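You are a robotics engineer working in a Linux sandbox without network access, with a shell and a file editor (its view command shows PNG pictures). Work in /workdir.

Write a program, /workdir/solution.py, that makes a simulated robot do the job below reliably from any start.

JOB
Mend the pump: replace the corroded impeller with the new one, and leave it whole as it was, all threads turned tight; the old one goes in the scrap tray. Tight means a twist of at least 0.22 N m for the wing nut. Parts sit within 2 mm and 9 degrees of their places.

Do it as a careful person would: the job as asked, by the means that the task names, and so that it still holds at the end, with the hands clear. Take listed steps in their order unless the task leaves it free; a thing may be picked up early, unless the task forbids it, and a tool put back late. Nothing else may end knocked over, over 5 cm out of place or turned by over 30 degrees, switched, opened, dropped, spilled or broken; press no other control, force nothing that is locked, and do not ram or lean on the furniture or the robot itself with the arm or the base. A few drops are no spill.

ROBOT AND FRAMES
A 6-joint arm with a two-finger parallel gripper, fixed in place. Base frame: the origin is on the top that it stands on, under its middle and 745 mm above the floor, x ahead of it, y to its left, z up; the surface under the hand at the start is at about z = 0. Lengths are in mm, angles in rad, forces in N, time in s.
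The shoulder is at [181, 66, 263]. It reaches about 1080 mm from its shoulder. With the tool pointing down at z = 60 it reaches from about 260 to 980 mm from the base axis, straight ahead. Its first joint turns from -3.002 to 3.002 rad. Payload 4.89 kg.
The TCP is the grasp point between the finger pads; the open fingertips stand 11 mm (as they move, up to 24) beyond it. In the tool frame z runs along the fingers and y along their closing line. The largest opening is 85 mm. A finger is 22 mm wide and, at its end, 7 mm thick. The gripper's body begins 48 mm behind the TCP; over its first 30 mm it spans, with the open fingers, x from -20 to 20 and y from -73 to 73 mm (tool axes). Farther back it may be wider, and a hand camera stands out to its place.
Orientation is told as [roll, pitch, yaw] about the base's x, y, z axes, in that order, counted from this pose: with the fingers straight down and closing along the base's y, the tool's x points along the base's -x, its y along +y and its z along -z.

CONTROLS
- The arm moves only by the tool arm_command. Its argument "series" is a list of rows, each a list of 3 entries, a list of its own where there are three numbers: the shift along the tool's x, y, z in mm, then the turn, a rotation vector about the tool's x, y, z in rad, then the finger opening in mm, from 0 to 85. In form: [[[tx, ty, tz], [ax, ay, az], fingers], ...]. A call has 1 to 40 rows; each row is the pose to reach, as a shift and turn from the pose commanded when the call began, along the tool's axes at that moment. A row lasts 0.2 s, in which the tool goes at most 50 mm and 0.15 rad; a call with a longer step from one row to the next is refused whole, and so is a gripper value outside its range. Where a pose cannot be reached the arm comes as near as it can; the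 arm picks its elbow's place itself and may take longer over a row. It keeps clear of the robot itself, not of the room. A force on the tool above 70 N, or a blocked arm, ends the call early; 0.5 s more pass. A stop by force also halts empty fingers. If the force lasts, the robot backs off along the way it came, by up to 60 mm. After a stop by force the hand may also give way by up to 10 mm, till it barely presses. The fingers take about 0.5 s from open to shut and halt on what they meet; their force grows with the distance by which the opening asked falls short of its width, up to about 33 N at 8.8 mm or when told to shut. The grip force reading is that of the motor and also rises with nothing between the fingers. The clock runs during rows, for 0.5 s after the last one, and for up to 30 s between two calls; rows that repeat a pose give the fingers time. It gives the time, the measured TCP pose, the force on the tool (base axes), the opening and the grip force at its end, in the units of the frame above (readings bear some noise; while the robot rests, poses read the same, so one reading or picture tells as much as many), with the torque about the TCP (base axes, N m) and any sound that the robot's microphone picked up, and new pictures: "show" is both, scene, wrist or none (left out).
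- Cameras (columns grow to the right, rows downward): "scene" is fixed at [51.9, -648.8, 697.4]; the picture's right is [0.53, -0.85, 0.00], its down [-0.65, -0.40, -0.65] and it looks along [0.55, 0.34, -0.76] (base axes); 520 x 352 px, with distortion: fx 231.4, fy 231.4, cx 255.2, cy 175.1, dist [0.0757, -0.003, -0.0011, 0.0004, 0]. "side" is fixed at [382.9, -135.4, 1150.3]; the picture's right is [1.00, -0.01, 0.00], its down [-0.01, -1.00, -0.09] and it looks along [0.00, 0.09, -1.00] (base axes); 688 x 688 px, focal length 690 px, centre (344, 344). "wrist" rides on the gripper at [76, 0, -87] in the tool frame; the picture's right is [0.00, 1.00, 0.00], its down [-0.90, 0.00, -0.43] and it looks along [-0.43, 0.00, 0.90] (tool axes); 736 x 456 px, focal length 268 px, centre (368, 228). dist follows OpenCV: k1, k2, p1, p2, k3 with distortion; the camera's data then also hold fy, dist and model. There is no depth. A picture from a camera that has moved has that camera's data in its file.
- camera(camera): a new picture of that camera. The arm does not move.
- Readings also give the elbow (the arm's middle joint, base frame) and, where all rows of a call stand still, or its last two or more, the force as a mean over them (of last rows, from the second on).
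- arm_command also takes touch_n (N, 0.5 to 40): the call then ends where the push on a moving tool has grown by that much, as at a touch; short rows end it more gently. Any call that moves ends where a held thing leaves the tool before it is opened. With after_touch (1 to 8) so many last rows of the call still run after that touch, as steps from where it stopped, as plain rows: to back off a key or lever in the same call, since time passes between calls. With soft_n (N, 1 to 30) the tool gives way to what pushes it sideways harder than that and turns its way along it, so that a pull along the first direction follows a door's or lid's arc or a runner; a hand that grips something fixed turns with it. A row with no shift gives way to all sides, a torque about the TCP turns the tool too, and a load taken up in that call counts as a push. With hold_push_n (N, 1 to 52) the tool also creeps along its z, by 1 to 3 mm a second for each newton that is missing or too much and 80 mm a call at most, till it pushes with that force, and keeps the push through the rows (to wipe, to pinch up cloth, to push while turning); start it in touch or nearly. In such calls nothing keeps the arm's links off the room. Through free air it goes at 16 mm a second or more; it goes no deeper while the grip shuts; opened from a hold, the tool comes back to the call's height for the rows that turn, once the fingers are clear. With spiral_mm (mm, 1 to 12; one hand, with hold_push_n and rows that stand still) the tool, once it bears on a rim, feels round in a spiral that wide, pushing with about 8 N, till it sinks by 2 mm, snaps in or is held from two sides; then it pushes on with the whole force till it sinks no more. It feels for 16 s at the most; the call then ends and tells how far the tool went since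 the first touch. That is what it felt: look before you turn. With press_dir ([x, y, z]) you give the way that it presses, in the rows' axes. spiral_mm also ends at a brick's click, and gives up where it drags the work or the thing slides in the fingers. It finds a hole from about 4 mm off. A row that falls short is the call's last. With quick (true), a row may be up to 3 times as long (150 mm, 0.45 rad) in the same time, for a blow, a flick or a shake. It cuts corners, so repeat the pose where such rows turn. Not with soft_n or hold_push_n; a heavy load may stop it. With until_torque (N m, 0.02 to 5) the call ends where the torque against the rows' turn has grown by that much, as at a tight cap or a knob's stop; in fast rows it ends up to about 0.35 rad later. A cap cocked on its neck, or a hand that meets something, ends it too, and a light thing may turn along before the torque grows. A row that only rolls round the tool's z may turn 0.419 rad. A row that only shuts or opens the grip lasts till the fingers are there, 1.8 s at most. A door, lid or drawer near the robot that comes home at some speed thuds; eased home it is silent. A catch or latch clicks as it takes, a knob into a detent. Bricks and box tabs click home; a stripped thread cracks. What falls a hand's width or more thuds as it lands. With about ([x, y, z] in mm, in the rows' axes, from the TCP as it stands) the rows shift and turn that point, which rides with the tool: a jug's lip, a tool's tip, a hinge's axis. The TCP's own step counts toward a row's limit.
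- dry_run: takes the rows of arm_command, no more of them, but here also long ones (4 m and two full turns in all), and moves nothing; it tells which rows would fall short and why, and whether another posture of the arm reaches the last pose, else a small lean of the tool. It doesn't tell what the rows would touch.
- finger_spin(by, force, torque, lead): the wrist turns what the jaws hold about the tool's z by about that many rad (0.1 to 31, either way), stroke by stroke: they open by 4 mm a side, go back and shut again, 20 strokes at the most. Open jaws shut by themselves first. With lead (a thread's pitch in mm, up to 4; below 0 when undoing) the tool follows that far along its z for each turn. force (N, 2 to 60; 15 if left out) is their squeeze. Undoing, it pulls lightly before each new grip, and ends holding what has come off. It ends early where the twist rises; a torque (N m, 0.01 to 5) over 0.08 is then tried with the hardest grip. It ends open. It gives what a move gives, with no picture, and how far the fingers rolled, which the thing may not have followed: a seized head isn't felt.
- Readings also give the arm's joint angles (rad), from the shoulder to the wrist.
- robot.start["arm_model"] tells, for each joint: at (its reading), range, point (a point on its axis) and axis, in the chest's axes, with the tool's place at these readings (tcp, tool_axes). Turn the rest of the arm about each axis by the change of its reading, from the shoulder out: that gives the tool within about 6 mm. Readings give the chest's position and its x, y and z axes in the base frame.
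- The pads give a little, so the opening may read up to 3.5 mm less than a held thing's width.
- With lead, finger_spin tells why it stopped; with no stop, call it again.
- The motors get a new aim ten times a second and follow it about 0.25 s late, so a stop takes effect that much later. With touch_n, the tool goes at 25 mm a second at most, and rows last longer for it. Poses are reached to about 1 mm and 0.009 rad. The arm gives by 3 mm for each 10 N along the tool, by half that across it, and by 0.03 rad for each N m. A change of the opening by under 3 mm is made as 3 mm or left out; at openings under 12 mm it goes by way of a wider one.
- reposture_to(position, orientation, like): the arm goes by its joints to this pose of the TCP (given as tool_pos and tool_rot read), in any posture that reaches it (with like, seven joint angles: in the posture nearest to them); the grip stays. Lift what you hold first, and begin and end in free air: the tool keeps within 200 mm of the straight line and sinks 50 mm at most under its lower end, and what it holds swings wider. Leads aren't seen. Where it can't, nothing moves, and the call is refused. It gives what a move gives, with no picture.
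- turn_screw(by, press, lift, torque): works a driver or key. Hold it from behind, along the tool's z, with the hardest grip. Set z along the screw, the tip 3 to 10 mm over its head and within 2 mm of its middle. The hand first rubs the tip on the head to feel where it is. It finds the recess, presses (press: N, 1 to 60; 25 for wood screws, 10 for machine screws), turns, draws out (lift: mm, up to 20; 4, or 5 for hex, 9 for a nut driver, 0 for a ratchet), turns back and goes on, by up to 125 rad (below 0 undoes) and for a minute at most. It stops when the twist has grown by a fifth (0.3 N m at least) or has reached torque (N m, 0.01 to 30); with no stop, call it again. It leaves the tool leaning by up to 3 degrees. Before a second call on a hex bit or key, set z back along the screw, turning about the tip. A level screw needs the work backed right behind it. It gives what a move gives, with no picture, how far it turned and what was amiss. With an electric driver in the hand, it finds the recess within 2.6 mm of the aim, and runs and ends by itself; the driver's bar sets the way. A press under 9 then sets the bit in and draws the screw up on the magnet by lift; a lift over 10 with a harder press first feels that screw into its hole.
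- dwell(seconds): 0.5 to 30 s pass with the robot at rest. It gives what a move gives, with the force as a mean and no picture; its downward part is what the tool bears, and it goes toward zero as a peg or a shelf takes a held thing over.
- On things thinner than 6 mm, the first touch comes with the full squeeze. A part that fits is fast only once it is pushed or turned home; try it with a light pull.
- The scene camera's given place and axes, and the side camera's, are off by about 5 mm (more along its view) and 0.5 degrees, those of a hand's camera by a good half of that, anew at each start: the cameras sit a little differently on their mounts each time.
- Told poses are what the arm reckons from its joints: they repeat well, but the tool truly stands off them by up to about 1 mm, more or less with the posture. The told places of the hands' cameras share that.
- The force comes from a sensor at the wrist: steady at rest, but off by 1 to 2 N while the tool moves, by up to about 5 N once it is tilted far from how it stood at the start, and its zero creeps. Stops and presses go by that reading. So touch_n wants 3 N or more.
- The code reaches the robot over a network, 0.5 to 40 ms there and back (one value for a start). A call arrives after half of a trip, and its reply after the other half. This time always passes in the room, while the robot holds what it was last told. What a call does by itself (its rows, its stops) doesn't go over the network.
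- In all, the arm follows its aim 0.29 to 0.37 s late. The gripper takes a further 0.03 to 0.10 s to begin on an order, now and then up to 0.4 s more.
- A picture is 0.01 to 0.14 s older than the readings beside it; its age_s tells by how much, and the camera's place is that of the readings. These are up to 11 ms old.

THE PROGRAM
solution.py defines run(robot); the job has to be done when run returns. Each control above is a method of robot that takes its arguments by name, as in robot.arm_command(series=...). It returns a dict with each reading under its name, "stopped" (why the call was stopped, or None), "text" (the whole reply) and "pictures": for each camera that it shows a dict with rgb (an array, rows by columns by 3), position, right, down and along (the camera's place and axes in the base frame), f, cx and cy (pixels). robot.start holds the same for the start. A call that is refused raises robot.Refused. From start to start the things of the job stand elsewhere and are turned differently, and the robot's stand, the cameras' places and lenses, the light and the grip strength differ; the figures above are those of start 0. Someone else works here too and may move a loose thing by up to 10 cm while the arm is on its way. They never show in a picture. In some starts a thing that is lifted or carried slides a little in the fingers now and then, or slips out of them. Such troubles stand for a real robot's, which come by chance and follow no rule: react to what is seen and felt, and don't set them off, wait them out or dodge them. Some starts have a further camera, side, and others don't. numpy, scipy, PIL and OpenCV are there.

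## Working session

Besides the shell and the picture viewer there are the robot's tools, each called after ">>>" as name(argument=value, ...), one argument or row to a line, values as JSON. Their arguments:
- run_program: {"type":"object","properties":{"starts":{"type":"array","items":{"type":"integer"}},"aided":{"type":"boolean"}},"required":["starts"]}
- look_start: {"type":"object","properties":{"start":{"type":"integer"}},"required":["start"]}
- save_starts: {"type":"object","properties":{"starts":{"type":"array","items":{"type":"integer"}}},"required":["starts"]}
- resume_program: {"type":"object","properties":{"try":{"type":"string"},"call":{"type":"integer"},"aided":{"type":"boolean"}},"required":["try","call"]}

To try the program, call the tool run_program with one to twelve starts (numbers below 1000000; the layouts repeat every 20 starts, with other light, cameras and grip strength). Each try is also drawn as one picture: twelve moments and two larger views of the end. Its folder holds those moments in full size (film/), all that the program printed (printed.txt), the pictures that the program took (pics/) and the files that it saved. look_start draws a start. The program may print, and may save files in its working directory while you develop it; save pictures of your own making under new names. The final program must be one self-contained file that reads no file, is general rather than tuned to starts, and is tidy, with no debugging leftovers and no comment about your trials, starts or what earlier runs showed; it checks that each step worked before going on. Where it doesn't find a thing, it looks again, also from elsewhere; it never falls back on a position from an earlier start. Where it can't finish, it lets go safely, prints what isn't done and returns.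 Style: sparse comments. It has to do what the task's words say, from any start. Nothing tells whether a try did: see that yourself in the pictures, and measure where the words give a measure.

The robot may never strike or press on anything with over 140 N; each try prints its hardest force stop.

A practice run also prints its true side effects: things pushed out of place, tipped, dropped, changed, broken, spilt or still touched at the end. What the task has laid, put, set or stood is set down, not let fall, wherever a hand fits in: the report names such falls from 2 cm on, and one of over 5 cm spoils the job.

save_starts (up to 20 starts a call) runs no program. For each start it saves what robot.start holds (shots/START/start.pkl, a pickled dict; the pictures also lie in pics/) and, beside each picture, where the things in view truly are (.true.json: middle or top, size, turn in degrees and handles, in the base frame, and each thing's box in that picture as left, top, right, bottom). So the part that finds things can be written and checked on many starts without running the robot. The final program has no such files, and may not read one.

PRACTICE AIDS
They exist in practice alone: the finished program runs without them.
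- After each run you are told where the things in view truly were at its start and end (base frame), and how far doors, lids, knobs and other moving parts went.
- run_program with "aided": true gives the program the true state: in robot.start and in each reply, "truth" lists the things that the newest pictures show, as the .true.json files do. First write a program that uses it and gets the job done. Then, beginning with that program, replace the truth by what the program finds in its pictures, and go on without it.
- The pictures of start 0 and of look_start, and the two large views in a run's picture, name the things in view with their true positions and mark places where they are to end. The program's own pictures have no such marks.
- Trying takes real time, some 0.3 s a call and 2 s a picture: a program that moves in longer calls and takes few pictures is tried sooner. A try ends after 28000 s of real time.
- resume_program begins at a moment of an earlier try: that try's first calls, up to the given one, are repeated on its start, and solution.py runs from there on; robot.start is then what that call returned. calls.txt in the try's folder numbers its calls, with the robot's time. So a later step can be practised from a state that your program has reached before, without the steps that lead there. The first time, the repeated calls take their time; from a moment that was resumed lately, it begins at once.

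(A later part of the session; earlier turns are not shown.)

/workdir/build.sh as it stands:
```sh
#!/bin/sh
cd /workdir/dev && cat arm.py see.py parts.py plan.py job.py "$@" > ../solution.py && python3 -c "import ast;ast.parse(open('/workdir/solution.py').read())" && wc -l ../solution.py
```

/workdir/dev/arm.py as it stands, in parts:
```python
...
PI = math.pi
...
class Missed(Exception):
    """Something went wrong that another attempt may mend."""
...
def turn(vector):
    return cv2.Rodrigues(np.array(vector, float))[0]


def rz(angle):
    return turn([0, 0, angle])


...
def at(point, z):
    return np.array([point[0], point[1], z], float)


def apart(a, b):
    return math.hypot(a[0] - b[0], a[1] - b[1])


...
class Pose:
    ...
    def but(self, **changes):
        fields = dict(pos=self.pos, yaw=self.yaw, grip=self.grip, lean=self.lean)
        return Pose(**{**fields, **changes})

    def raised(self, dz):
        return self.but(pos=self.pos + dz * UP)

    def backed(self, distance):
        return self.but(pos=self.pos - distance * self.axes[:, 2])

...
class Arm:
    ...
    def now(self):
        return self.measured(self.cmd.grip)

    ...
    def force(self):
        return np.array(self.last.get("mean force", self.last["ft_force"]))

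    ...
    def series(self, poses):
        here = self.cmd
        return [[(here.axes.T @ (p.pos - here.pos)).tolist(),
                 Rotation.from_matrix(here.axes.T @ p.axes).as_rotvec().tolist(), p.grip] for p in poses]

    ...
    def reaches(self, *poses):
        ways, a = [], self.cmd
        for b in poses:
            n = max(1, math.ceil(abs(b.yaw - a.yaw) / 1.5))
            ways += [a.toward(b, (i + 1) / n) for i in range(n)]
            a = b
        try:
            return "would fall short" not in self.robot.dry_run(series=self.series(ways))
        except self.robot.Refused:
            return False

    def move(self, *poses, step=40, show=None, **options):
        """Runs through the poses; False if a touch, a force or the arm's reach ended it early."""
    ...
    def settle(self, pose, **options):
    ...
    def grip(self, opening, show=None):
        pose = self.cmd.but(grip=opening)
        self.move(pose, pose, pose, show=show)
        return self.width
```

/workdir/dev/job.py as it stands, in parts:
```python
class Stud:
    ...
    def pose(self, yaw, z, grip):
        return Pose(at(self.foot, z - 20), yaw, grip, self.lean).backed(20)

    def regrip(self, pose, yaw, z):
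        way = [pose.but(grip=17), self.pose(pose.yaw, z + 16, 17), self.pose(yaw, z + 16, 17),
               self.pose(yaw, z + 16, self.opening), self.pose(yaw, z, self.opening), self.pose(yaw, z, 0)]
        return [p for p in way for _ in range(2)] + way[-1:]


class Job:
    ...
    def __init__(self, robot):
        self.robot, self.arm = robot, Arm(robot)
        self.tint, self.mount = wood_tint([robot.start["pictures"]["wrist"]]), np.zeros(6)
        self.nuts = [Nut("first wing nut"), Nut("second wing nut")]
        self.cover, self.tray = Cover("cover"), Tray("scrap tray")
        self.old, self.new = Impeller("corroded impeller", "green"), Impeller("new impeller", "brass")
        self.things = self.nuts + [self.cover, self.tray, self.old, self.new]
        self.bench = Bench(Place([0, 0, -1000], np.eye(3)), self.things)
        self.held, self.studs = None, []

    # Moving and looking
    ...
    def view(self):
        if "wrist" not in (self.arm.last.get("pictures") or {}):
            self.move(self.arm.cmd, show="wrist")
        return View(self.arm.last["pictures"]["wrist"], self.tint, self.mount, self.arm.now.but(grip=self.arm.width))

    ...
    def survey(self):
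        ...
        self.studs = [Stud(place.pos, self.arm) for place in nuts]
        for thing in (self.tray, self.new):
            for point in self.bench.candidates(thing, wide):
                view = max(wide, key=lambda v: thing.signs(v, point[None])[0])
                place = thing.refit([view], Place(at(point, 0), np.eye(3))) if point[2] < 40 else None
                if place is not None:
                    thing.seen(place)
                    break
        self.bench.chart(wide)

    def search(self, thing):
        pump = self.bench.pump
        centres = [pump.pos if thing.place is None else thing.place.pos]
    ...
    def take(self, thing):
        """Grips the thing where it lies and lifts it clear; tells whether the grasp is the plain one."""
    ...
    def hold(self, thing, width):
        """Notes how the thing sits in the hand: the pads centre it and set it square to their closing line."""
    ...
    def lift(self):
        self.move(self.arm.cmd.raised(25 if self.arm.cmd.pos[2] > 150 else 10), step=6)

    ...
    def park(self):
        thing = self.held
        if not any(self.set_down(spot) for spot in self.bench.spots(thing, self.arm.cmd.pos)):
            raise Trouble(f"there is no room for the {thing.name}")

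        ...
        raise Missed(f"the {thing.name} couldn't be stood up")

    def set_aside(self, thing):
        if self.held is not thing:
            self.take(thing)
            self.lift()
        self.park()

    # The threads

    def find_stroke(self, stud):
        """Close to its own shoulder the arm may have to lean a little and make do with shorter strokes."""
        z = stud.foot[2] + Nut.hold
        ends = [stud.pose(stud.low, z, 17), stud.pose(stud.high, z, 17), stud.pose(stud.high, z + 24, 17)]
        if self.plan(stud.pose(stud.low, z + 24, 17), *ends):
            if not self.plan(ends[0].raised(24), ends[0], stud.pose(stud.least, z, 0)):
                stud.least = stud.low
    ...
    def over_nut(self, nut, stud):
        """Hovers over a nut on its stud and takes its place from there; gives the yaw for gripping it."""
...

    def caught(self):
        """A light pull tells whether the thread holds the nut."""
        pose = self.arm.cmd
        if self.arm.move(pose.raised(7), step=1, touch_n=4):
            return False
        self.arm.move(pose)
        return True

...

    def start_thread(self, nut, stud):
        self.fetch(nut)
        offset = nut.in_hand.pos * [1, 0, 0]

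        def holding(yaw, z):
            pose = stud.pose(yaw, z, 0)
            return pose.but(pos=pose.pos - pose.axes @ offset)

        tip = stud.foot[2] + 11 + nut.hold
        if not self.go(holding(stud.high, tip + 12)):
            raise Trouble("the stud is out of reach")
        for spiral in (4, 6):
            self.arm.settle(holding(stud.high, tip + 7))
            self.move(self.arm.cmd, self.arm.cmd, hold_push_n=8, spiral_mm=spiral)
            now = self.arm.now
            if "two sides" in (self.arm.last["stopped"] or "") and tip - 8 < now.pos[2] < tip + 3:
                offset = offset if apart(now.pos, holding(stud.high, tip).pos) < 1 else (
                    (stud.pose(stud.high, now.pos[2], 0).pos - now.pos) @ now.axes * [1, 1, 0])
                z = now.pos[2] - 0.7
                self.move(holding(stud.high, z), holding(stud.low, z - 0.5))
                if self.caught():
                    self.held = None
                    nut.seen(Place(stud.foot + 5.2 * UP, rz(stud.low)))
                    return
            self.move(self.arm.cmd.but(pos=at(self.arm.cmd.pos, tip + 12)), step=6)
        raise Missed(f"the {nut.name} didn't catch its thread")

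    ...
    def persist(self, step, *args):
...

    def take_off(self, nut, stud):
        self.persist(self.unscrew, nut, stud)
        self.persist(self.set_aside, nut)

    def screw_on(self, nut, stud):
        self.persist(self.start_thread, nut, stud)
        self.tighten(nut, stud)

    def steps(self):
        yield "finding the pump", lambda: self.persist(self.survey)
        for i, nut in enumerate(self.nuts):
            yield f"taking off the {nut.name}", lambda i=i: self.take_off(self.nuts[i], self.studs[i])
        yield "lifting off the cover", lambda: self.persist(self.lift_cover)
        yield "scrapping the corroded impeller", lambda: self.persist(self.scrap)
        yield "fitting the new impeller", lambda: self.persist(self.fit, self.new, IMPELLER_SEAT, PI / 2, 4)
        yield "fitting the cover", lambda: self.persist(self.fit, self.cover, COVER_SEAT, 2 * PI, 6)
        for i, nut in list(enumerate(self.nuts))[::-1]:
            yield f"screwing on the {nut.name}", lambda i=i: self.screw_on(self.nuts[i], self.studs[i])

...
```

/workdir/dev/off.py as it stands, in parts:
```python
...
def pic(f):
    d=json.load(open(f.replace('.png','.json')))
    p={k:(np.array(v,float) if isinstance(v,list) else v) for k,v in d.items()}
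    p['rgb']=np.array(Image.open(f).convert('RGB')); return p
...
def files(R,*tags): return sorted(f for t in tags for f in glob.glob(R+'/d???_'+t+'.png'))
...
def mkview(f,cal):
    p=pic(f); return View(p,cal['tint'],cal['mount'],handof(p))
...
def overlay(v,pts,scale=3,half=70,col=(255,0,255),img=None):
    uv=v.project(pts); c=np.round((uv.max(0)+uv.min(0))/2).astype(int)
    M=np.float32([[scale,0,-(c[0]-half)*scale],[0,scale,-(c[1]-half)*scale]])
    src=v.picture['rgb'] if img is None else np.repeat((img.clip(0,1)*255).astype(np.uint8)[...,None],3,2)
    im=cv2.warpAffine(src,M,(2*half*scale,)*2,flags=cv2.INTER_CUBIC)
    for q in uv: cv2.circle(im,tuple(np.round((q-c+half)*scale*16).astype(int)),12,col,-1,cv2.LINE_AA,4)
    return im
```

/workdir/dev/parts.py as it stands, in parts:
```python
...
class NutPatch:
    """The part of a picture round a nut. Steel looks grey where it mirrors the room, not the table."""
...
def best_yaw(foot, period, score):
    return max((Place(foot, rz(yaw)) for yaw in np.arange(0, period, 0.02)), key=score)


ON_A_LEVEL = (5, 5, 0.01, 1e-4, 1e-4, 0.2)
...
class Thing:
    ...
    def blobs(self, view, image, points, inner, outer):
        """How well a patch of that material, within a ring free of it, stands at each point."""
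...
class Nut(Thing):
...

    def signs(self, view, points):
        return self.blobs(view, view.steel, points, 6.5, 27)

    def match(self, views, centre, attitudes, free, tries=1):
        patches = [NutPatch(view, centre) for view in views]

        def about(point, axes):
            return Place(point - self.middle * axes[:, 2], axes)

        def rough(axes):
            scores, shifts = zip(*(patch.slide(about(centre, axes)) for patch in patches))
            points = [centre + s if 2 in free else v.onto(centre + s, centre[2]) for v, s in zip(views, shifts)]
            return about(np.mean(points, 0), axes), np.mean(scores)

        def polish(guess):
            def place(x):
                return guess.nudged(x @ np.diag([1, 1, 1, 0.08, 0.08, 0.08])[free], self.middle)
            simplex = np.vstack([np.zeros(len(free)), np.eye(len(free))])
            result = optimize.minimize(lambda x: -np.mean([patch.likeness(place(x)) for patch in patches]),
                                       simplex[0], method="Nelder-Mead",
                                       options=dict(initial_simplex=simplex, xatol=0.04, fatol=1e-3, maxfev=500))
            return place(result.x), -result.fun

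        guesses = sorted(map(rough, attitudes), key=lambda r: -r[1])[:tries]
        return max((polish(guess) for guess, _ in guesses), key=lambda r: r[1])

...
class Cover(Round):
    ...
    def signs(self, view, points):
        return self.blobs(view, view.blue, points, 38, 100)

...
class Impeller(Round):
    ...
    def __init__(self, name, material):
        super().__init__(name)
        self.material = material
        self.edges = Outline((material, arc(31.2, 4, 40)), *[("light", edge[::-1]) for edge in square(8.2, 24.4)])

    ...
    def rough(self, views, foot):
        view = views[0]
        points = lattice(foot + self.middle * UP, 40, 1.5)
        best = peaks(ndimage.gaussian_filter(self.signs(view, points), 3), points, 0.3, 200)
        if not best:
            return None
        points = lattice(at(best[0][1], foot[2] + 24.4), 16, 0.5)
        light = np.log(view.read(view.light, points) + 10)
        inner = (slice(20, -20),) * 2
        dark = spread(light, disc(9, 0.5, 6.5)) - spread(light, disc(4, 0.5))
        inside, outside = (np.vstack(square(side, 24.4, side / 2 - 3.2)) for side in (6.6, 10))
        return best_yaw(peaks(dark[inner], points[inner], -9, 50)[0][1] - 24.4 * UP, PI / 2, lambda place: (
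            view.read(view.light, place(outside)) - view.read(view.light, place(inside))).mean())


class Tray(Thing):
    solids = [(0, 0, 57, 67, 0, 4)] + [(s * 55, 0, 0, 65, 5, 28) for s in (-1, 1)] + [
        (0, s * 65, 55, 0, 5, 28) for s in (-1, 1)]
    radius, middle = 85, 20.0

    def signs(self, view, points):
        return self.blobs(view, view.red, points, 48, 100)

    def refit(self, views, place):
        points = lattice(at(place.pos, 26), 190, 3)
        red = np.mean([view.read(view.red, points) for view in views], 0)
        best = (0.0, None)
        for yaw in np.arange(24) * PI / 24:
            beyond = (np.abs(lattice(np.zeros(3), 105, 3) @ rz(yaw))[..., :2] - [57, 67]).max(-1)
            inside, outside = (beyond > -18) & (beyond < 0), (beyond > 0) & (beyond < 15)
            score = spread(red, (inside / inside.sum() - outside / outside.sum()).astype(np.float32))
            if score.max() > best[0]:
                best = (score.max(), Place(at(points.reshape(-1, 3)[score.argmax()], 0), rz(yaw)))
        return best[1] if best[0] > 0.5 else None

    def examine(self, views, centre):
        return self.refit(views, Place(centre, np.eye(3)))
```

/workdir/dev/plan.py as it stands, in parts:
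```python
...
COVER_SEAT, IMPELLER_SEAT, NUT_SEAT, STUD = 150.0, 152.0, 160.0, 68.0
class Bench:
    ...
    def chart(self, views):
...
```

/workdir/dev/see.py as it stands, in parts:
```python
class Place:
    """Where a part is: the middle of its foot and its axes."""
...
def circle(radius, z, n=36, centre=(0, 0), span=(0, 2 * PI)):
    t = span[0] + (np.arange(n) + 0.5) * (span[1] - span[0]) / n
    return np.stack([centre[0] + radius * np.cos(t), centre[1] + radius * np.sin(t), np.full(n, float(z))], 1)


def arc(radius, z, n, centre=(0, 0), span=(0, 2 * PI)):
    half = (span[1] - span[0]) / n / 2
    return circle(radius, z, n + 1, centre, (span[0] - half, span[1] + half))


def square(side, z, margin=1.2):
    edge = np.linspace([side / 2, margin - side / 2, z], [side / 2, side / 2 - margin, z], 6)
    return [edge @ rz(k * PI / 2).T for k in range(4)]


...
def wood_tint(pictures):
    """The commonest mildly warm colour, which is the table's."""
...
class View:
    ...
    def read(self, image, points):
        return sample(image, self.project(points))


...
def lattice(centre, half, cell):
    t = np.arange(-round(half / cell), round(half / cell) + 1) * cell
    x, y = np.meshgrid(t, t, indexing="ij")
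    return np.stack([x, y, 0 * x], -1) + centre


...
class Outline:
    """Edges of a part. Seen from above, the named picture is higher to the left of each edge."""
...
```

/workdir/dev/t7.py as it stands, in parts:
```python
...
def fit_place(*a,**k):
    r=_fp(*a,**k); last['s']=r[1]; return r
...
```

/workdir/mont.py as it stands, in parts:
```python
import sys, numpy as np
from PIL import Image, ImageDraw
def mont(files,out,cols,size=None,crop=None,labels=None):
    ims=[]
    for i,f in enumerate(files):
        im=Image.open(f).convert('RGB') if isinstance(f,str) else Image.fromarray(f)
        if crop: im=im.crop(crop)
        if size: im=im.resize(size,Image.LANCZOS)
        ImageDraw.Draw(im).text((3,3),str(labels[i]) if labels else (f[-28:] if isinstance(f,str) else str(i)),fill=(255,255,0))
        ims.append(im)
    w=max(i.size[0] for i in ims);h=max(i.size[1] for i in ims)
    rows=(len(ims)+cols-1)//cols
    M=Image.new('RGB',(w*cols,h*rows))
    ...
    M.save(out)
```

View /workdir/v/a.png

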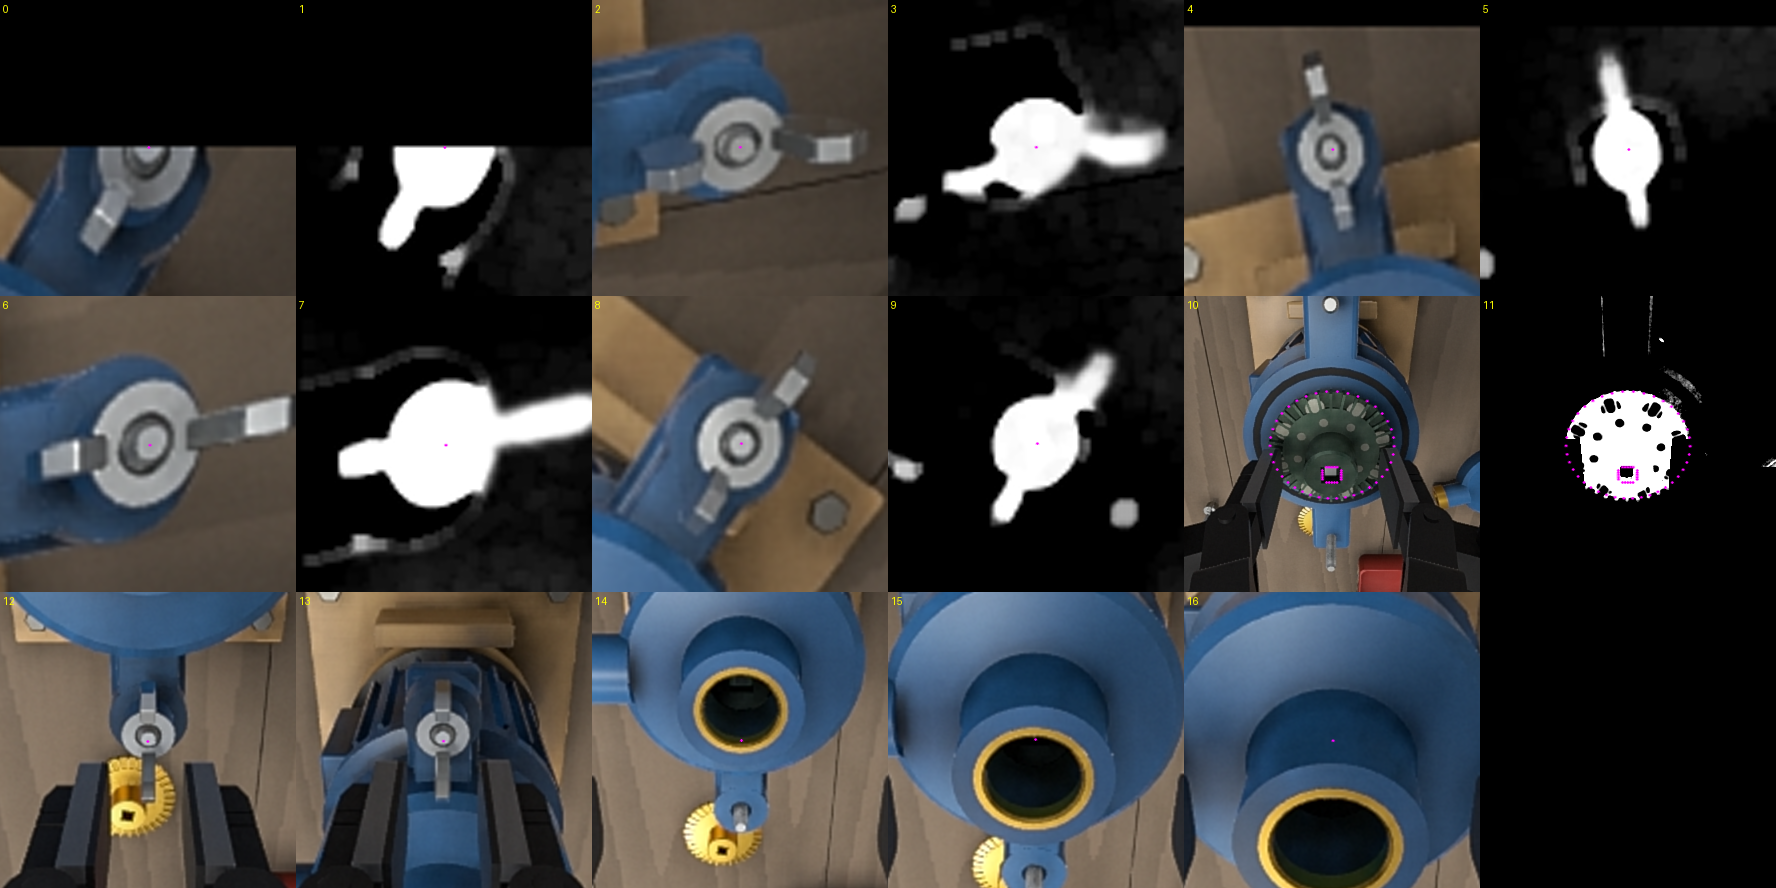

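```bash
cd /workdir && cat > dev/ed.py <<'EOF'
def ed(f,*pairs):
    p='/workdir/dev/'+f; s=open(p).read()
    for old,new in zip(pairs[::2],pairs[1::2]):
        if isinstance(old,tuple):
            i=s.index(old[0]); j=s.index(old[1],i) if old[1] else len(s); s=s[:i]+new+s[j:]
        else:
            assert s.count(old)==1,(f,s.count(old),old[:60]); s=s.replace(old,new)
    open(p,'w').write(s)
EOF
python3 - <<'EOF'
import sys; sys.path.insert(0,'/workdir/dev')
from ed import ed
ed('arm.py','''        try:
            return "would fall short" not in self.robot.dry_run(series=self.series(ways))
''','''        series, before = self.series(ways), np.zeros(3)
        for row in series:
            # Long rows need their turns counted on past half a turn.
            angle = np.linalg.norm(row[1]) + 1e-9
            before = min((np.array(row[1]) * (1 + k * 2 * PI / angle) for k in (0, -1)),
                         key=lambda v: np.linalg.norm(v - before))
            row[1] = before.tolist()
        try:
            return "would fall short" not in self.robot.dry_run(series=series)
''')
ed('parts.py','''        patches = [NutPatch(view, centre) for view in views]
''','''        views = [view for view in views if view.read(view.clear, centre + circle(8, 0, 8)).mean() > 0.7] or views
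        patches = [NutPatch(view, centre) for view in views]
''',
('''        self.edges = Outline((material, arc(31.2''','''    def signs(self, view, points):
        return self.blobs(view, getattr'''),'''        rim = (material, arc(31.2, 4, 40))
        self.rim, self.edges = Outline(rim), Outline(rim, *[("light", edge[::-1]) for edge in square(8.2, 24.4)])

''',
('''        points = lattice(at(best[0][1], foot[2] + 24.4), 16, 0.5)''','''

class Tray'''),'''        foot = fit_place([view], self.rim, Place(at(best[0][1], foot[2]), np.eye(3)), ON_A_LEVEL, 0, (12, 6, 3))[0].pos
        inside, outside = (np.vstack(square(side, 24.4, side / 2 - 3.2)) for side in (6.2, 10.4))
        return best_yaw(foot, PI / 2, lambda place: (
            view.read(view.light, place(outside)) - view.read(view.light, place(inside))).mean())
''')
ed('job.py',
('    def caught(self):','    def start_thread(self'),'''    def caught(self, pose):
        """A light pull from the pose tells whether the thread holds the nut."""
        self.move(*[pose.raised(4.5)] * 3)
        return self.arm.force[2] < self.idle - 5

    def unscrew(self, nut, stud):
        yaw = self.over_nut(nut, stud)
        stud.foot = at(nut.place.pos, NUT_SEAT)
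        z, self.idle = nut.place.pos[2] + nut.hold, self.arm.force[2]
        self.arm.settle(stud.pose(yaw, z + 20, stud.opening))
        way = [stud.pose(yaw, z, 0)] * 3
        if self.move(stud.pose(yaw, z, stud.opening), step=5, touch_n=6):
            for _ in range(26):
                z += (stud.high - yaw) / (2 * PI)
                self.arm.move(*way, stud.pose(stud.high, z, 0), *[stud.pose(stud.high, z + 2.5, 0)] * 3)
                if not 2 < self.arm.width < 8:
                    break
                stud.give_way(self.arm.force)
                if self.arm.force[2] > self.idle - 2.5 and not self.caught(stud.pose(stud.high, z, 0)):
                    nut.place = Place(self.arm.now.backed(-nut.hold).pos, rz(self.arm.now.yaw))
                    return self.hold(nut, self.arm.width)
                way, yaw = stud.regrip(self.arm.cmd, stud.low, z), stud.high - PI
        self.arm.grip(20)
        self.move(self.arm.cmd.raised(30))
        nut.lost = True
        raise Missed(f"the {nut.name} didn't come off")

''',
'''                if self.caught():
''','''                if self.caught(holding(stud.low, z)):
''',
'''        for spiral in (4, 6):
            self.arm.settle(holding(stud.high, tip + 7))
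''','''        for spiral in (4, 6):
            self.arm.settle(holding(stud.high, tip + 7))
            self.idle = self.arm.force[2]
''',
'''            self.move(self.arm.cmd.but(pos=at(self.arm.cmd.pos, tip + 12)), step=6)
''','''            self.move(self.arm.cmd.but(pos=at(self.arm.cmd.pos, tip + 12)), step=6)
''',
'''    def regrip(self, pose, yaw, z):''','''    def give_way(self, force):
        """A side force after a stroke shows that the wrist turned beside the stud."""
        self.foot = self.foot + 0.06 * at(force, 0).clip(-8, 8)

    def bears(self, nut):
        return nut.place.tilt < 0.1 and apart(nut.place.pos, self.foot) < 4 and nut.place.pos[2] > NUT_SEAT - 4

    def regrip(self, pose, yaw, z):''',
('    def set_aside(self, thing):','    # The threads'),'',
('    def take_off(self, nut, stud):','    def screw_on'),'',
'''    def start_thread(self''','''    def take_off(self, nut, stud):
        if self.held is None:
            if nut.lost:
                self.search(nut)
            if stud.bears(nut):
                self.unscrew(nut, stud)
            else:
                self.take(nut)
            self.lift()
        self.park()

    def start_thread(self''',
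"lambda i=i: self.take_off(self.nuts[i], self.studs[i])","lambda i=i: self.persist(self.take_off, self.nuts[i], self.studs[i])",
'''        self.bench.chart(wide)
''','''        self.bench.chart(wide)
        for stud in self.studs:
            self.find_stroke(stud)
''',
"        self.held, self.studs = None, []\n","        self.held, self.studs, self.idle = None, [], 0.0\n")
EOF
./build.sh debug.py && python3 dev/t7.py | cut -c1-150
```

```text
1544 ../solution.py
far_new    13 mean [ 0.14 -0.32  0.    0.33  0.74  0.13] sd [0.72 0.65 0.   1.5  0.11] max [1.42 1.23 0.   3.12] min 0.50
mid_new    13 mean [-0.09  0.17  0.   -0.06  0.7   0.16] sd [0.76 0.46 0.   0.55 0.11] max [1.31 1.36 0.   1.03] min 0.50
near_new   13 mean [0.3  0.3  0.   0.01 0.68 0.22] sd [1.45 0.49 0.   1.47 0.12] max [4.52 1.08 0.   3.97] min 0.48
grip_new   12 mean [-0.49  0.38  0.   -1.5   0.66  0.14] sd [0.61 0.57 0.   2.78 0.1 ] max [1.06 1.13 0.   6.11] min 0.52
new_on     12 mean [ 0.1   0.14 -0.    0.22  0.69  0.12] sd [0.52 0.44 0.   7.   0.08] max [ 0.82  0.86  0.   10.13] min 0.55
old_on     12 mean [-0.14 -0.12  0.   -0.08  0.67  0.15] sd [0.46 0.4  0.   0.84 0.05] max [0.86 0.82 0.   1.59] min 0.57
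mid_pum    12 mean [-0.01  0.02 -0.    0.07  0.94  0.1 ] sd [0.54 0.61 0.   0.37 0.05] max [0.95 1.38 0.   0.73] min 0.82
near_pum   12 mean [ 0.08 -0.03 -0.    0.09  0.85  0.11] sd [0.61 0.66 0.   0.37 0.07] max [1.33 1.31 0.   0.72] min 0.72
grip_pum   11 mean [0.29 0.14 0.   0.06 0.8  0.11] sd [0.65 0.57 0.   0.4  0.17] max [1.16 1.01 0.   0.62] min 0.43
cover_on   13 mean [ 0.26 -0.1   0.    0.02  0.83  0.1 ] sd [0.4  0.53 0.   0.14 0.04] max [0.74 0.89 0.   0.31] min 0.77
tray       12 mean [ 0.33  0.15  0.   -0.04  0.83  0.05] sd [0.83 1.04 0.   0.32 0.04] max [1.4  2.17 0.   0.96] min 0.77
put        12 mean [ 0.02 -0.07 -0.   -1.63  0.54  0.11] sd [ 0.58  0.49  0.   11.41  0.07] max [ 1.24  0.89  0.   14.98] min 0.38
mid_win    27 mean [ 0.23 -0.08  0.   -0.3   0.56  0.04] sd [0.51 0.66 0.   0.52 0.09] max [1.06 1.55 0.   1.13] min 0.38
far_cor    1 mean [-0.17  0.08 -0.   12.23  0.62  0.11] sd [0. 0. 0. 0. 0.] max [0. 0. 0. 0.] min 0.62
mid_cor    1 mean [-1.25  0.36 -0.   -6.61  0.77  0.13] sd [0. 0. 0. 0. 0.] max [0. 0. 0. 0.] min 0.77
```

>>> run_program(
  starts=[1,4,12,15],
  aided=true,
)

```text
start 1: the program ran to its end; ended at 662 s after 237 calls; force stops 0; side effects: none; picture: runs/019_start1/film.png
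truly, at the start (base frame, mm): new impeller middle [460.0, -323.0, 13.0], turned 34.0 degrees; pump cover middle [316.0, -179.0, 176.0], turned -45.0 degrees; wing nut middle [279.0, -120.0, 171.0], turned -45.0 degrees; wing nut middle [375.0, -216.0, 171.0], turned -45.0 degrees; corroded impeller middle [327.0, -168.0, 165.0], turned -45.0 degrees; scrap tray inside top [629.0, -325.0, 4.0], turned -45.0 degrees; scrap tray middle [629.0, -325.0, 14.0], turned -45.0 degrees
truly, at the end (base frame, mm): new impeller middle [327.0, -168.0, 165.0], turned 132.0 degrees; pump cover middle [316.0, -179.0, 176.0], turned -45.0 degrees; wing nut middle [279.0, -120.0, 171.0], turned -28.0 degrees; wing nut middle [375.0, -216.0, 171.0], turned 3.0 degrees; corroded impeller middle [631.0, -325.0, 17.0], turned -42.0 degrees; scrap tray inside top [629.0, -325.0, 4.0], turned -45.0 degrees; scrap tray middle [629.0, -325.0, 14.0], turned -45.0 degrees
659 The pump is mended.

start 4: the program ran to its end; ended at 670 s after 236 calls; force stops 0; side effects: none; picture: runs/019_start4/film.png
truly, at the start (base frame, mm): new impeller middle [473.0, -306.0, 13.0], turned -54.0 degrees; pump cover middle [281.0, -285.0, 176.0], turned -45.0 degrees; wing nut middle [243.0, -226.0, 171.0], turned -45.0 degrees; wing nut middle [339.0, -322.0, 171.0], turned -45.0 degrees; corroded impeller middle [291.0, -274.0, 165.0], turned -45.0 degrees; scrap tray inside top [594.0, -431.0, 4.0], turned -45.0 degrees
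truly, at the end (base frame, mm): new impeller middle [291.0, -274.0, 165.0], turned -44.0 degrees; pump cover middle [281.0, -284.0, 176.0], turned -45.0 degrees; wing nut middle [243.0, -226.0, 171.0], turned -50.0 degrees; wing nut middle [339.0, -322.0, 171.0], turned 7.0 degrees; corroded impeller middle [594.0, -432.0, 17.0], turned -51.0 degrees; scrap tray inside top [594.0, -431.0, 4.0], turned -45.0 degrees; scrap tray middle [594.0, -431.0, 14.0], turned -45.0 degrees
667 The pump is mended.

start 12: the program ran to its end; ended at 284 s after 146 calls; force stops 0; side effects: none; picture: runs/019_start12/film.png
truly, at the start (base frame, mm): new impeller middle [450.0, -135.0, 13.0], turned -66.0 degrees; pump cover middle [281.0, -144.0, 176.0], turned -45.0 degrees; wing nut middle [243.0, -85.0, 171.0], turned -45.0 degrees; wing nut middle [339.0, -181.0, 171.0], turned -45.0 degrees; corroded impeller middle [291.0, -133.0, 165.0], turned -45.0 degrees; scrap tray inside top [542.0, -285.0, 4.0], turned 168.0 degrees
truly, at the end (base frame, mm): new impeller middle [450.0, -135.0, 13.0], turned -66.0 degrees; pump cover middle [281.0, -144.0, 176.0], turned -45.0 degrees; wing nut middle [243.0, -85.0, 171.0], turned -45.0 degrees; wing nut middle [339.0, -181.0, 171.0], turned -45.0 degrees; corroded impeller middle [291.0, -133.0, 165.0], turned -45.0 degrees; scrap tray inside top [542.0, -285.0, 4.0], turned 168.0 degrees; scrap tray middle [542.0, -285.0, 14.0], turned 168.0 degrees
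33 Trying again: the wing nuts weren't made out
69 Trying again: the wing nuts weren't made out
104 Trying again: the wing nuts weren't made out
139 Trying again: the wing nuts weren't made out
174 Trying again: the wing nuts weren't made out
210 Trying again: the wing nuts weren't made out
245 Trying again: the wing nuts weren't made out
280 Trying again: the wing nuts weren't made out
280 Stopped: the wing nuts weren't made out. Not done: finding the pump, taking off the first wing nut, taking off the second wing nut, lifting off the cover, scrapping the corroded impeller, fitting the new impeller, fitting the cover, screwing on the second wing nut, screwing on the first wing nut.

start 15: the program ran to its end; ended at 689 s after 239 calls; force stops 0; side effects: none; picture: runs/019_start15/film.png
truly, at the start (base frame, mm): new impeller middle [126.0, -619.0, 13.0], turned -114.0 degrees; pump cover middle [197.0, -500.0, 176.0], turned -90.0 degrees; wing nut middle [212.0, -432.0, 171.0], turned -90.0 degrees; wing nut middle [212.0, -568.0, 171.0], turned -90.0 degrees; corroded impeller middle [212.0, -500.0, 165.0], turned -90.0 degrees; scrap tray inside top [274.0, -667.0, 4.0], turned 7.0 degrees
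truly, at the end (base frame, mm): new impeller middle [212.0, -500.0, 165.0], turned 180.0 degrees; pump cover middle [197.0, -500.0, 176.0], turned -91.0 degrees; wing nut middle [212.0, -432.0, 171.0], turned -59.0 degrees; wing nut middle [212.0, -568.0, 171.0], turned -10.0 degrees; corroded impeller middle [275.0, -668.0, 17.0], turned -105.0 degrees; scrap tray inside top [274.0, -667.0, 4.0], turned 7.0 degrees; scrap tray middle [274.0, -667.0, 14.0], turned 7.0 degrees
686 The pump is mended.
```

```bash
cd /workdir && grep "match\|outline\|dry" runs/019_start12/log.txt | head -8 | cut -c1-170; awk '$1>330' runs/019_start15/log.txt | grep -v "refit\|tighten 2 \|take \|tighten 1[0-9] \|tighten 2[0-9] " | cut -c1-165 | sed 's/stopped in row//' | head -75; cat > dev/t6.py <<'EOF'
exec(open('/workdir/dev/off.py').read())
R='runs/019_start12'; ims=[]
F=files(R,'survey')[4:9]; tint=wood_tint([pic(files(R,'survey')[0])])
for f in F:
    v=mkview(f,dict(tint=tint,mount=np.zeros(6))); pts=np.array([[243.5,-85,170.]]); ims+=[overlay(v,pts,4,37),overlay(v,pts,4,37,img=v.steel)]
mont(ims,'v/a.png',6)
EOF
python3 dev/t6.py
```

```text
  33.3 #18   > outline [-0.832, -2.103, -1.614, 0.003, 0.005, 0.005, -2.215, 0.86, -0.014] share 0.80
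  33.3 #18   > match [358.6, -185.3, 160.0] y109.6 t0 0.26 0.3s
  33.3 #18   > match [231.4, -113.0, 160.0] y-139.7 t0 0.36 0.3s
  68.8 #36   > outline [-0.435, -1.795, -1.665, 0.002, 0.006, 0.007, 0.843, 0.886, -0.013] share 0.84
  68.8 #36   > match [358.7, -184.5, 160.0] y101.9 t0 0.26 0.3s
  68.8 #36   > match [230.4, -99.3, 160.0] y137.7 t0 0.21 0.2s
 103.7 #54   > outline [-0.447, -1.776, -2.22, 0.003, 0.008, 0.003, 0.716, 0.937, -0.011] share 0.77
 103.7 #54   > match [358.6, -184.6, 160.0] y100.1 t0 0.26 0.4s
 332.2 #100 scrap/set_down 11 {'touch_n': 3} [274.2, -668.1, 39.4] [0.0, 0.0, -1.84] w 24.1 F [-0.3, 0.0, -1.2] Tz 0.0  11: the force on the tool chang
 334.9 #101 set_down/release 3  [274.2, -668.1, 39.3] [0.0, 0.0, -1.84] w 42.0 F [-0.32, 0.3, -0.04] Tz 0.01    
 336.4 #102 scrap/set_down 6  [274.1, -668.1, 74.2] [0.0, 0.0, -1.84] w 42.0 F [-0.2, 0.3, -0.5] Tz -0.01    
 338.4 #103 run/scrap 2  [274.2, -667.6, 114.7] [0.0, 0.0, -1.84] w 42.0 F [-0.4, 0.1, -0.1] Tz 0.01    d018_scrap
 339.5 #103   > outline [-0.363, -0.018, -0.0, -0.0, 0.0, 0.278] share 0.75
 339.5 #103   > outline [-0.035, -0.155, -0.0, 0.0, -0.0, 0.256] share 0.55
 344.8 #105   > outline [-0.906, -0.921, 0.001, 0.0, -0.0, -0.001] share 0.57
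 344.8 #105   > outline [0.774, -0.141, 0.001, -0.0, -0.0, -0.021] share 0.63
 347.8 #106   > outline [-0.414, 0.086, 0.001, 0.0, -0.0, 0.0] share 0.68
 347.8 #106   > outline [0.577, -0.116, 0.001, 0.0, -0.0, 0.033] share 0.70
 350.0 #107   > outline [0.975, -0.145, 0.0, 0.0, -0.0, -0.062] share 0.77
 350.0 #107   > outline [0.59, 0.001, 0.001, -0.0, 0.0, 0.011] share 0.55
 350.0 #107   > grasp new impeller plain  w 24 yaw 0.16 lean [0. 0. 0.]
 350.0 #108 _close_on/close_on 1  [125.8, -618.6, 36.1] [-0.0, 0.0, 0.15] w 46.0 F [0.0, -0.2, 0.2] Tz 0.01    
 351.1 #109 _close_on/close_on 1  [126.2, -620.0, 35.2] [-0.0, 0.0, 0.16] w 46.0 F [-0.1, 0.5, -0.1] Tz -0.01    
 352.0 #110 _close_on/close_on 1  [125.3, -619.8, 35.2] [0.0, -0.0, 0.16] w 46.0 F [0.1, 0.6, 0.4] Tz 0.01    
 352.9 #111 _close_on/close_on 3  [125.5, -619.7, 35.8] [0.01, 0.0, 0.16] w 23.7 F [0.18, 0.43, 0.0] Tz 0.0    
 354.4 #111   > hold new impeller in hand [-0.4 -0.  35.8] 0.0s
 354.4 #112 fetch/lift 2  [125.2, -619.5, 46.0] [0.01, 0.0, 0.16] w 23.7 F [-0.6, 0.7, -2.0] Tz -0.03    
 355.6 #114 run/fit 20  [211.3, -501.2, 220.9] [0.0, 0.01, -1.0] w 23.7 F [-0.34, 0.35, -1.57] Tz 0.0    d022_fit
 360.3 #114   > outline [-0.22, -0.788, -0.567, -0.0, -0.001, 0.006] share 0.83
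 360.3 #114   > gauge new impeller in hand [-0.7 -0.8 35.2] 0.1s
 360.3 #115 run/fit 1  [211.4, -500.0, 216.0] [0.0, 0.01, -1.0] w 23.7 F [-0.2, 0.4, -1.1] Tz 0.02    
 361.4 #116 run/fit 1  [211.4, -500.0, 215.5] [-0.0, 0.0, -0.99] w 23.7 F [-0.4, 0.2, -1.7] Tz 0.02    
 362.3 #117 run/fit 1  [213.0, -499.7, 215.0] [0.0, -0.0, -0.99] w 23.7 F [-0.2, 0.3, -1.4] Tz 0.02    
 363.2 #118 run/fit 17 {'touch_n': 4} [211.8, -499.5, 206.5] [0.0, -0.0, -0.99] w 23.7 F [-0.8, 0.8, -1.7] Tz -0.01  7: the force on the tool changed b
 365.1 #119 run/fit 2 {'hold_push_n': 10, 'spiral_mm': 3} [210.6, -499.2, 187.7] [0.01, -0.01, -1.0] w 23.7 F [-2.61, 0.95, 4.0] Tz 0.01  2: it sank an
 373.8 #120 fit/release 3  [210.6, -499.2, 187.7] [0.01, -0.01, -1.0] w 42.0 F [0.39, 0.51, 0.34] Tz 0.01    
 375.4 #121 run/fit 5  [210.5, -498.8, 223.8] [0.01, -0.01, -1.0] w 42.0 F [-0.1, 0.5, -0.2] Tz -0.01    d023_fit
 377.1 #121   > outline [-0.231, -0.216, -0.0, 0.0, -0.0, 0.156] share 0.97
 377.1 #121   > outline [-0.054, -0.18, -0.0, 0.0, 0.0, -0.158] share 0.75
 381.6 #123   > outline [-0.296, -0.196, -0.002, 0.0, -0.0, -0.007] share 0.93
 384.5 #124   > outline [-0.077, -0.079, -0.0, 0.0, 0.0, -0.007] share 0.76
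 386.8 #125   > outline [0.058, -1.218, -0.002, -0.0, -0.0, 0.012] share 0.90
 386.8 #125   > grasp cover plain  w 40 yaw -1.11 lean [0. 0. 0.]
 386.8 #126 _close_on/close_on 1  [450.0, -500.7, 54.2] [0.0, -0.0, -1.12] w 64.0 F [0.2, 0.5, 0.6] Tz 0.01    
 387.9 #127 _close_on/close_on 1  [450.7, -501.1, 54.1] [-0.0, 0.0, -1.11] w 64.0 F [-0.2, 0.5, 0.6] Tz 0.0    
 388.9 #128 _close_on/close_on 1  [450.6, -501.2, 54.1] [0.01, 0.0, -1.11] w 64.0 F [-0.1, 0.2, 0.4] Tz 0.01    
 389.8 #129 _close_on/close_on 3  [449.9, -500.5, 54.3] [0.01, 0.0, -1.11] w 40.0 F [0.54, 0.42, 0.64] Tz -0.04    
 391.3 #129   > hold cover in hand [-0.5 -0.  54.3] 0.0s
 391.3 #130 fetch/lift 2  [449.9, -500.6, 63.6] [0.01, 0.0, -1.11] w 40.0 F [-0.1, 0.2, -5.4] Tz 0.0    
 392.6 #132 run/fit 20  [210.5, -500.6, 234.9] [0.01, 0.0, -1.58] w 40.0 F [0.4, 0.3, -4.5] Tz -0.01    d027_fit
 397.3 #132   > outline [1.12, -0.405, 0.148, 0.0, 0.001, -0.006] share 0.79
 397.3 #132   > gauge cover in hand [ 0.6 -0.4 54.5] 0.1s
 397.3 #133 run/fit 1  [210.3, -501.4, 231.2] [0.01, 0.0, -1.58] w 40.0 F [0.0, 0.4, -4.3] Tz -0.01    
 398.4 #134 run/fit 1  [212.6, -500.3, 231.8] [-0.0, 0.0, -1.59] w 40.0 F [-0.5, 0.3, -4.4] Tz -0.02    
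 399.3 #135 run/fit 1  [212.1, -501.2, 232.7] [-0.0, 0.0, -1.59] w 40.0 F [-0.5, 0.1, -4.7] Tz -0.02    
 400.2 #136 run/fit 17 {'touch_n': 6} [211.9, -501.3, 204.6] [0.0, 0.0, -1.59] w 40.0 F [-0.7, 0.1, -1.8] Tz 0.0  17: the force on the tool changed by 
 404.1 #137 fit/release 3  [211.9, -501.3, 204.5] [0.0, 0.0, -1.59] w 58.4 F [-0.34, 0.12, -0.12] Tz 0.0    
 405.7 #138 run/fit 5  [211.8, -501.2, 240.5] [0.0, 0.0, -1.59] w 58.4 F [-0.1, -0.1, -0.8] Tz -0.01    d028_fit
 407.4 #138   > outline [-0.194, -0.544, 0.0, 0.0, -0.0, -0.039] share 0.83
 411.9 #140   > match [299.3, -276.4, 0.0] y-71.2 t0 0.94 0.0s
 414.8 #141   > match [299.1, -276.5, 0.0] y-70.4 t0 0.92 0.1s
 417.1 #142   > match [299.1, -276.2, 0.0] y-70.3 t0 0.92 0.1s
 417.1 #142   > grasp second wing nut plain  w 4 yaw -1.23 lean [0. 0. 0.]
 417.1 #143 _close_on/close_on 1  [298.6, -276.6, 35.4] [-0.0, 0.01, -1.23] w 21.6 F [-0.2, 0.6, 0.4] Tz 0.02    
 418.1 #144 _close_on/close_on 1  [298.8, -275.6, 36.1] [-0.0, -0.01, -1.22] w 21.6 F [0.0, 0.7, -0.1] Tz 0.0    
 419.0 #145 _close_on/close_on 1  [298.6, -275.8, 36.0] [0.0, -0.0, -1.23] w 21.6 F [-0.4, 0.0, 0.1] Tz -0.01    
 419.9 #146 _close_on/close_on 3  [298.6, -275.8, 35.9] [0.0, -0.0, -1.23] w 4.0 F [-0.31, 0.36, -0.33] Tz -0.01    
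 421.5 #146   > hold second wing nut in hand [-0.5 -0.  35.9] 0.0s
 421.5 #147 fetch/lift 2  [298.9, -276.5, 46.1] [0.0, -0.0, -1.23] w 4.0 F [-0.4, 0.4, -0.6] Tz -0.01    
 422.6 #149 screw_on/start_thread 16  [210.6, -432.3, 218.5] [0.0, 0.0, 0.04] w 4.0 F [0.02, 0.08, -0.25] Tz -0.02    
 426.5 #150 screw_on/start_thread 1  [210.7, -432.1, 213.7] [0.0, 0.0, 0.04] w 4.0 F [0.4, 0.6, 0.3] Tz 0.01    
 427.5 #151 screw_on/start_thread 1  [211.5, -432.5, 213.6] [0.0, 0.0, 0.04] w 4.0 F [-0.2, 0.7, 0.3] Tz 0.01    
 428.4 #152 screw_on/start_thread 1  [211.7, -432.4, 214.5] [0.0, 0.0, 0.04] w 4.0 F [-0.1, 0.8, 0.3] Tz -0.01    
 429.3 #153 screw_on/start_thread 2 {'hold_push_n': 8, 'spiral_mm': 4} [211.3, -432.3, 201.8] [0.01, 0.0, 0.04] w 4.0 F [-0.31, 0.38, 6.91] Tz 0.01  2:
 436.1 #154 screw_on/start_thread 24  [212.4, -431.8, 201.3] [-0.0, 0.0, -3.1] w 4.0 F [0.4, 1.1, 2.8] Tz 0.03    
 441.6 #155 start_thread/caught 3  [212.4, -431.8, 201.4] [-0.0, 0.0, -3.1] w 4.0 F [0.32, -1.26, -10.69] Tz 0.0    
 449.2 #157 screw_on/tighten 9 {'until_torque': 0.15} [211.9, -431.8, 200.9] [0.0, 0.0, -3.1] w 4.0 F [0.4, 0.6, 0.2] Tz 0.03    
 457.3 #159 screw_on/tighten 9 {'until_torque': 0.15} [211.9, -431.8, 200.6] [0.0, -0.0, -3.1] w 4.0 F [0.3, 0.4, 0.0] Tz 0.02    
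 465.7 #161 screw_on/tighten 9 {'until_torque': 0.15} [211.5, -432.1, 200.0] [-0.0, -0.0, -3.1] w 4.0 F [-0.4, 0.6, 0.3] Tz 0.03    
 473.7 #163 screw_on/tighten 9 {'until_torque': 0.15} [211.8, -431.8, 199.2] [-0.0, -0.0, -3.1] w 4.0 F [0.2, 0.7, 0.0] Tz 0.04    
 481.8 #165 screw_on/tighten 9 {'until_torque': 0.15} [212.0, -431.8, 198.8] [-0.0, -0.0, -3.09] w 4.0 F [0.2, 0.6, 0.2] Tz 0.03    
 489.8 #167 screw_on/tighten 9 {'until_torque': 0.15} [211.4, -431.9, 198.4] [0.0, -0.0, -3.1] w 4.0 F [0.2, 1.0, 0.8] Tz 0.04    
 497.9 #169 screw_on/tighten 9 {'until_torque': 0.15} [211.8, -432.0, 197.9] [0.0, -0.0, -3.1] w 4.0 F [-0.1, 0.5, 0.6] Tz 0.02    
```

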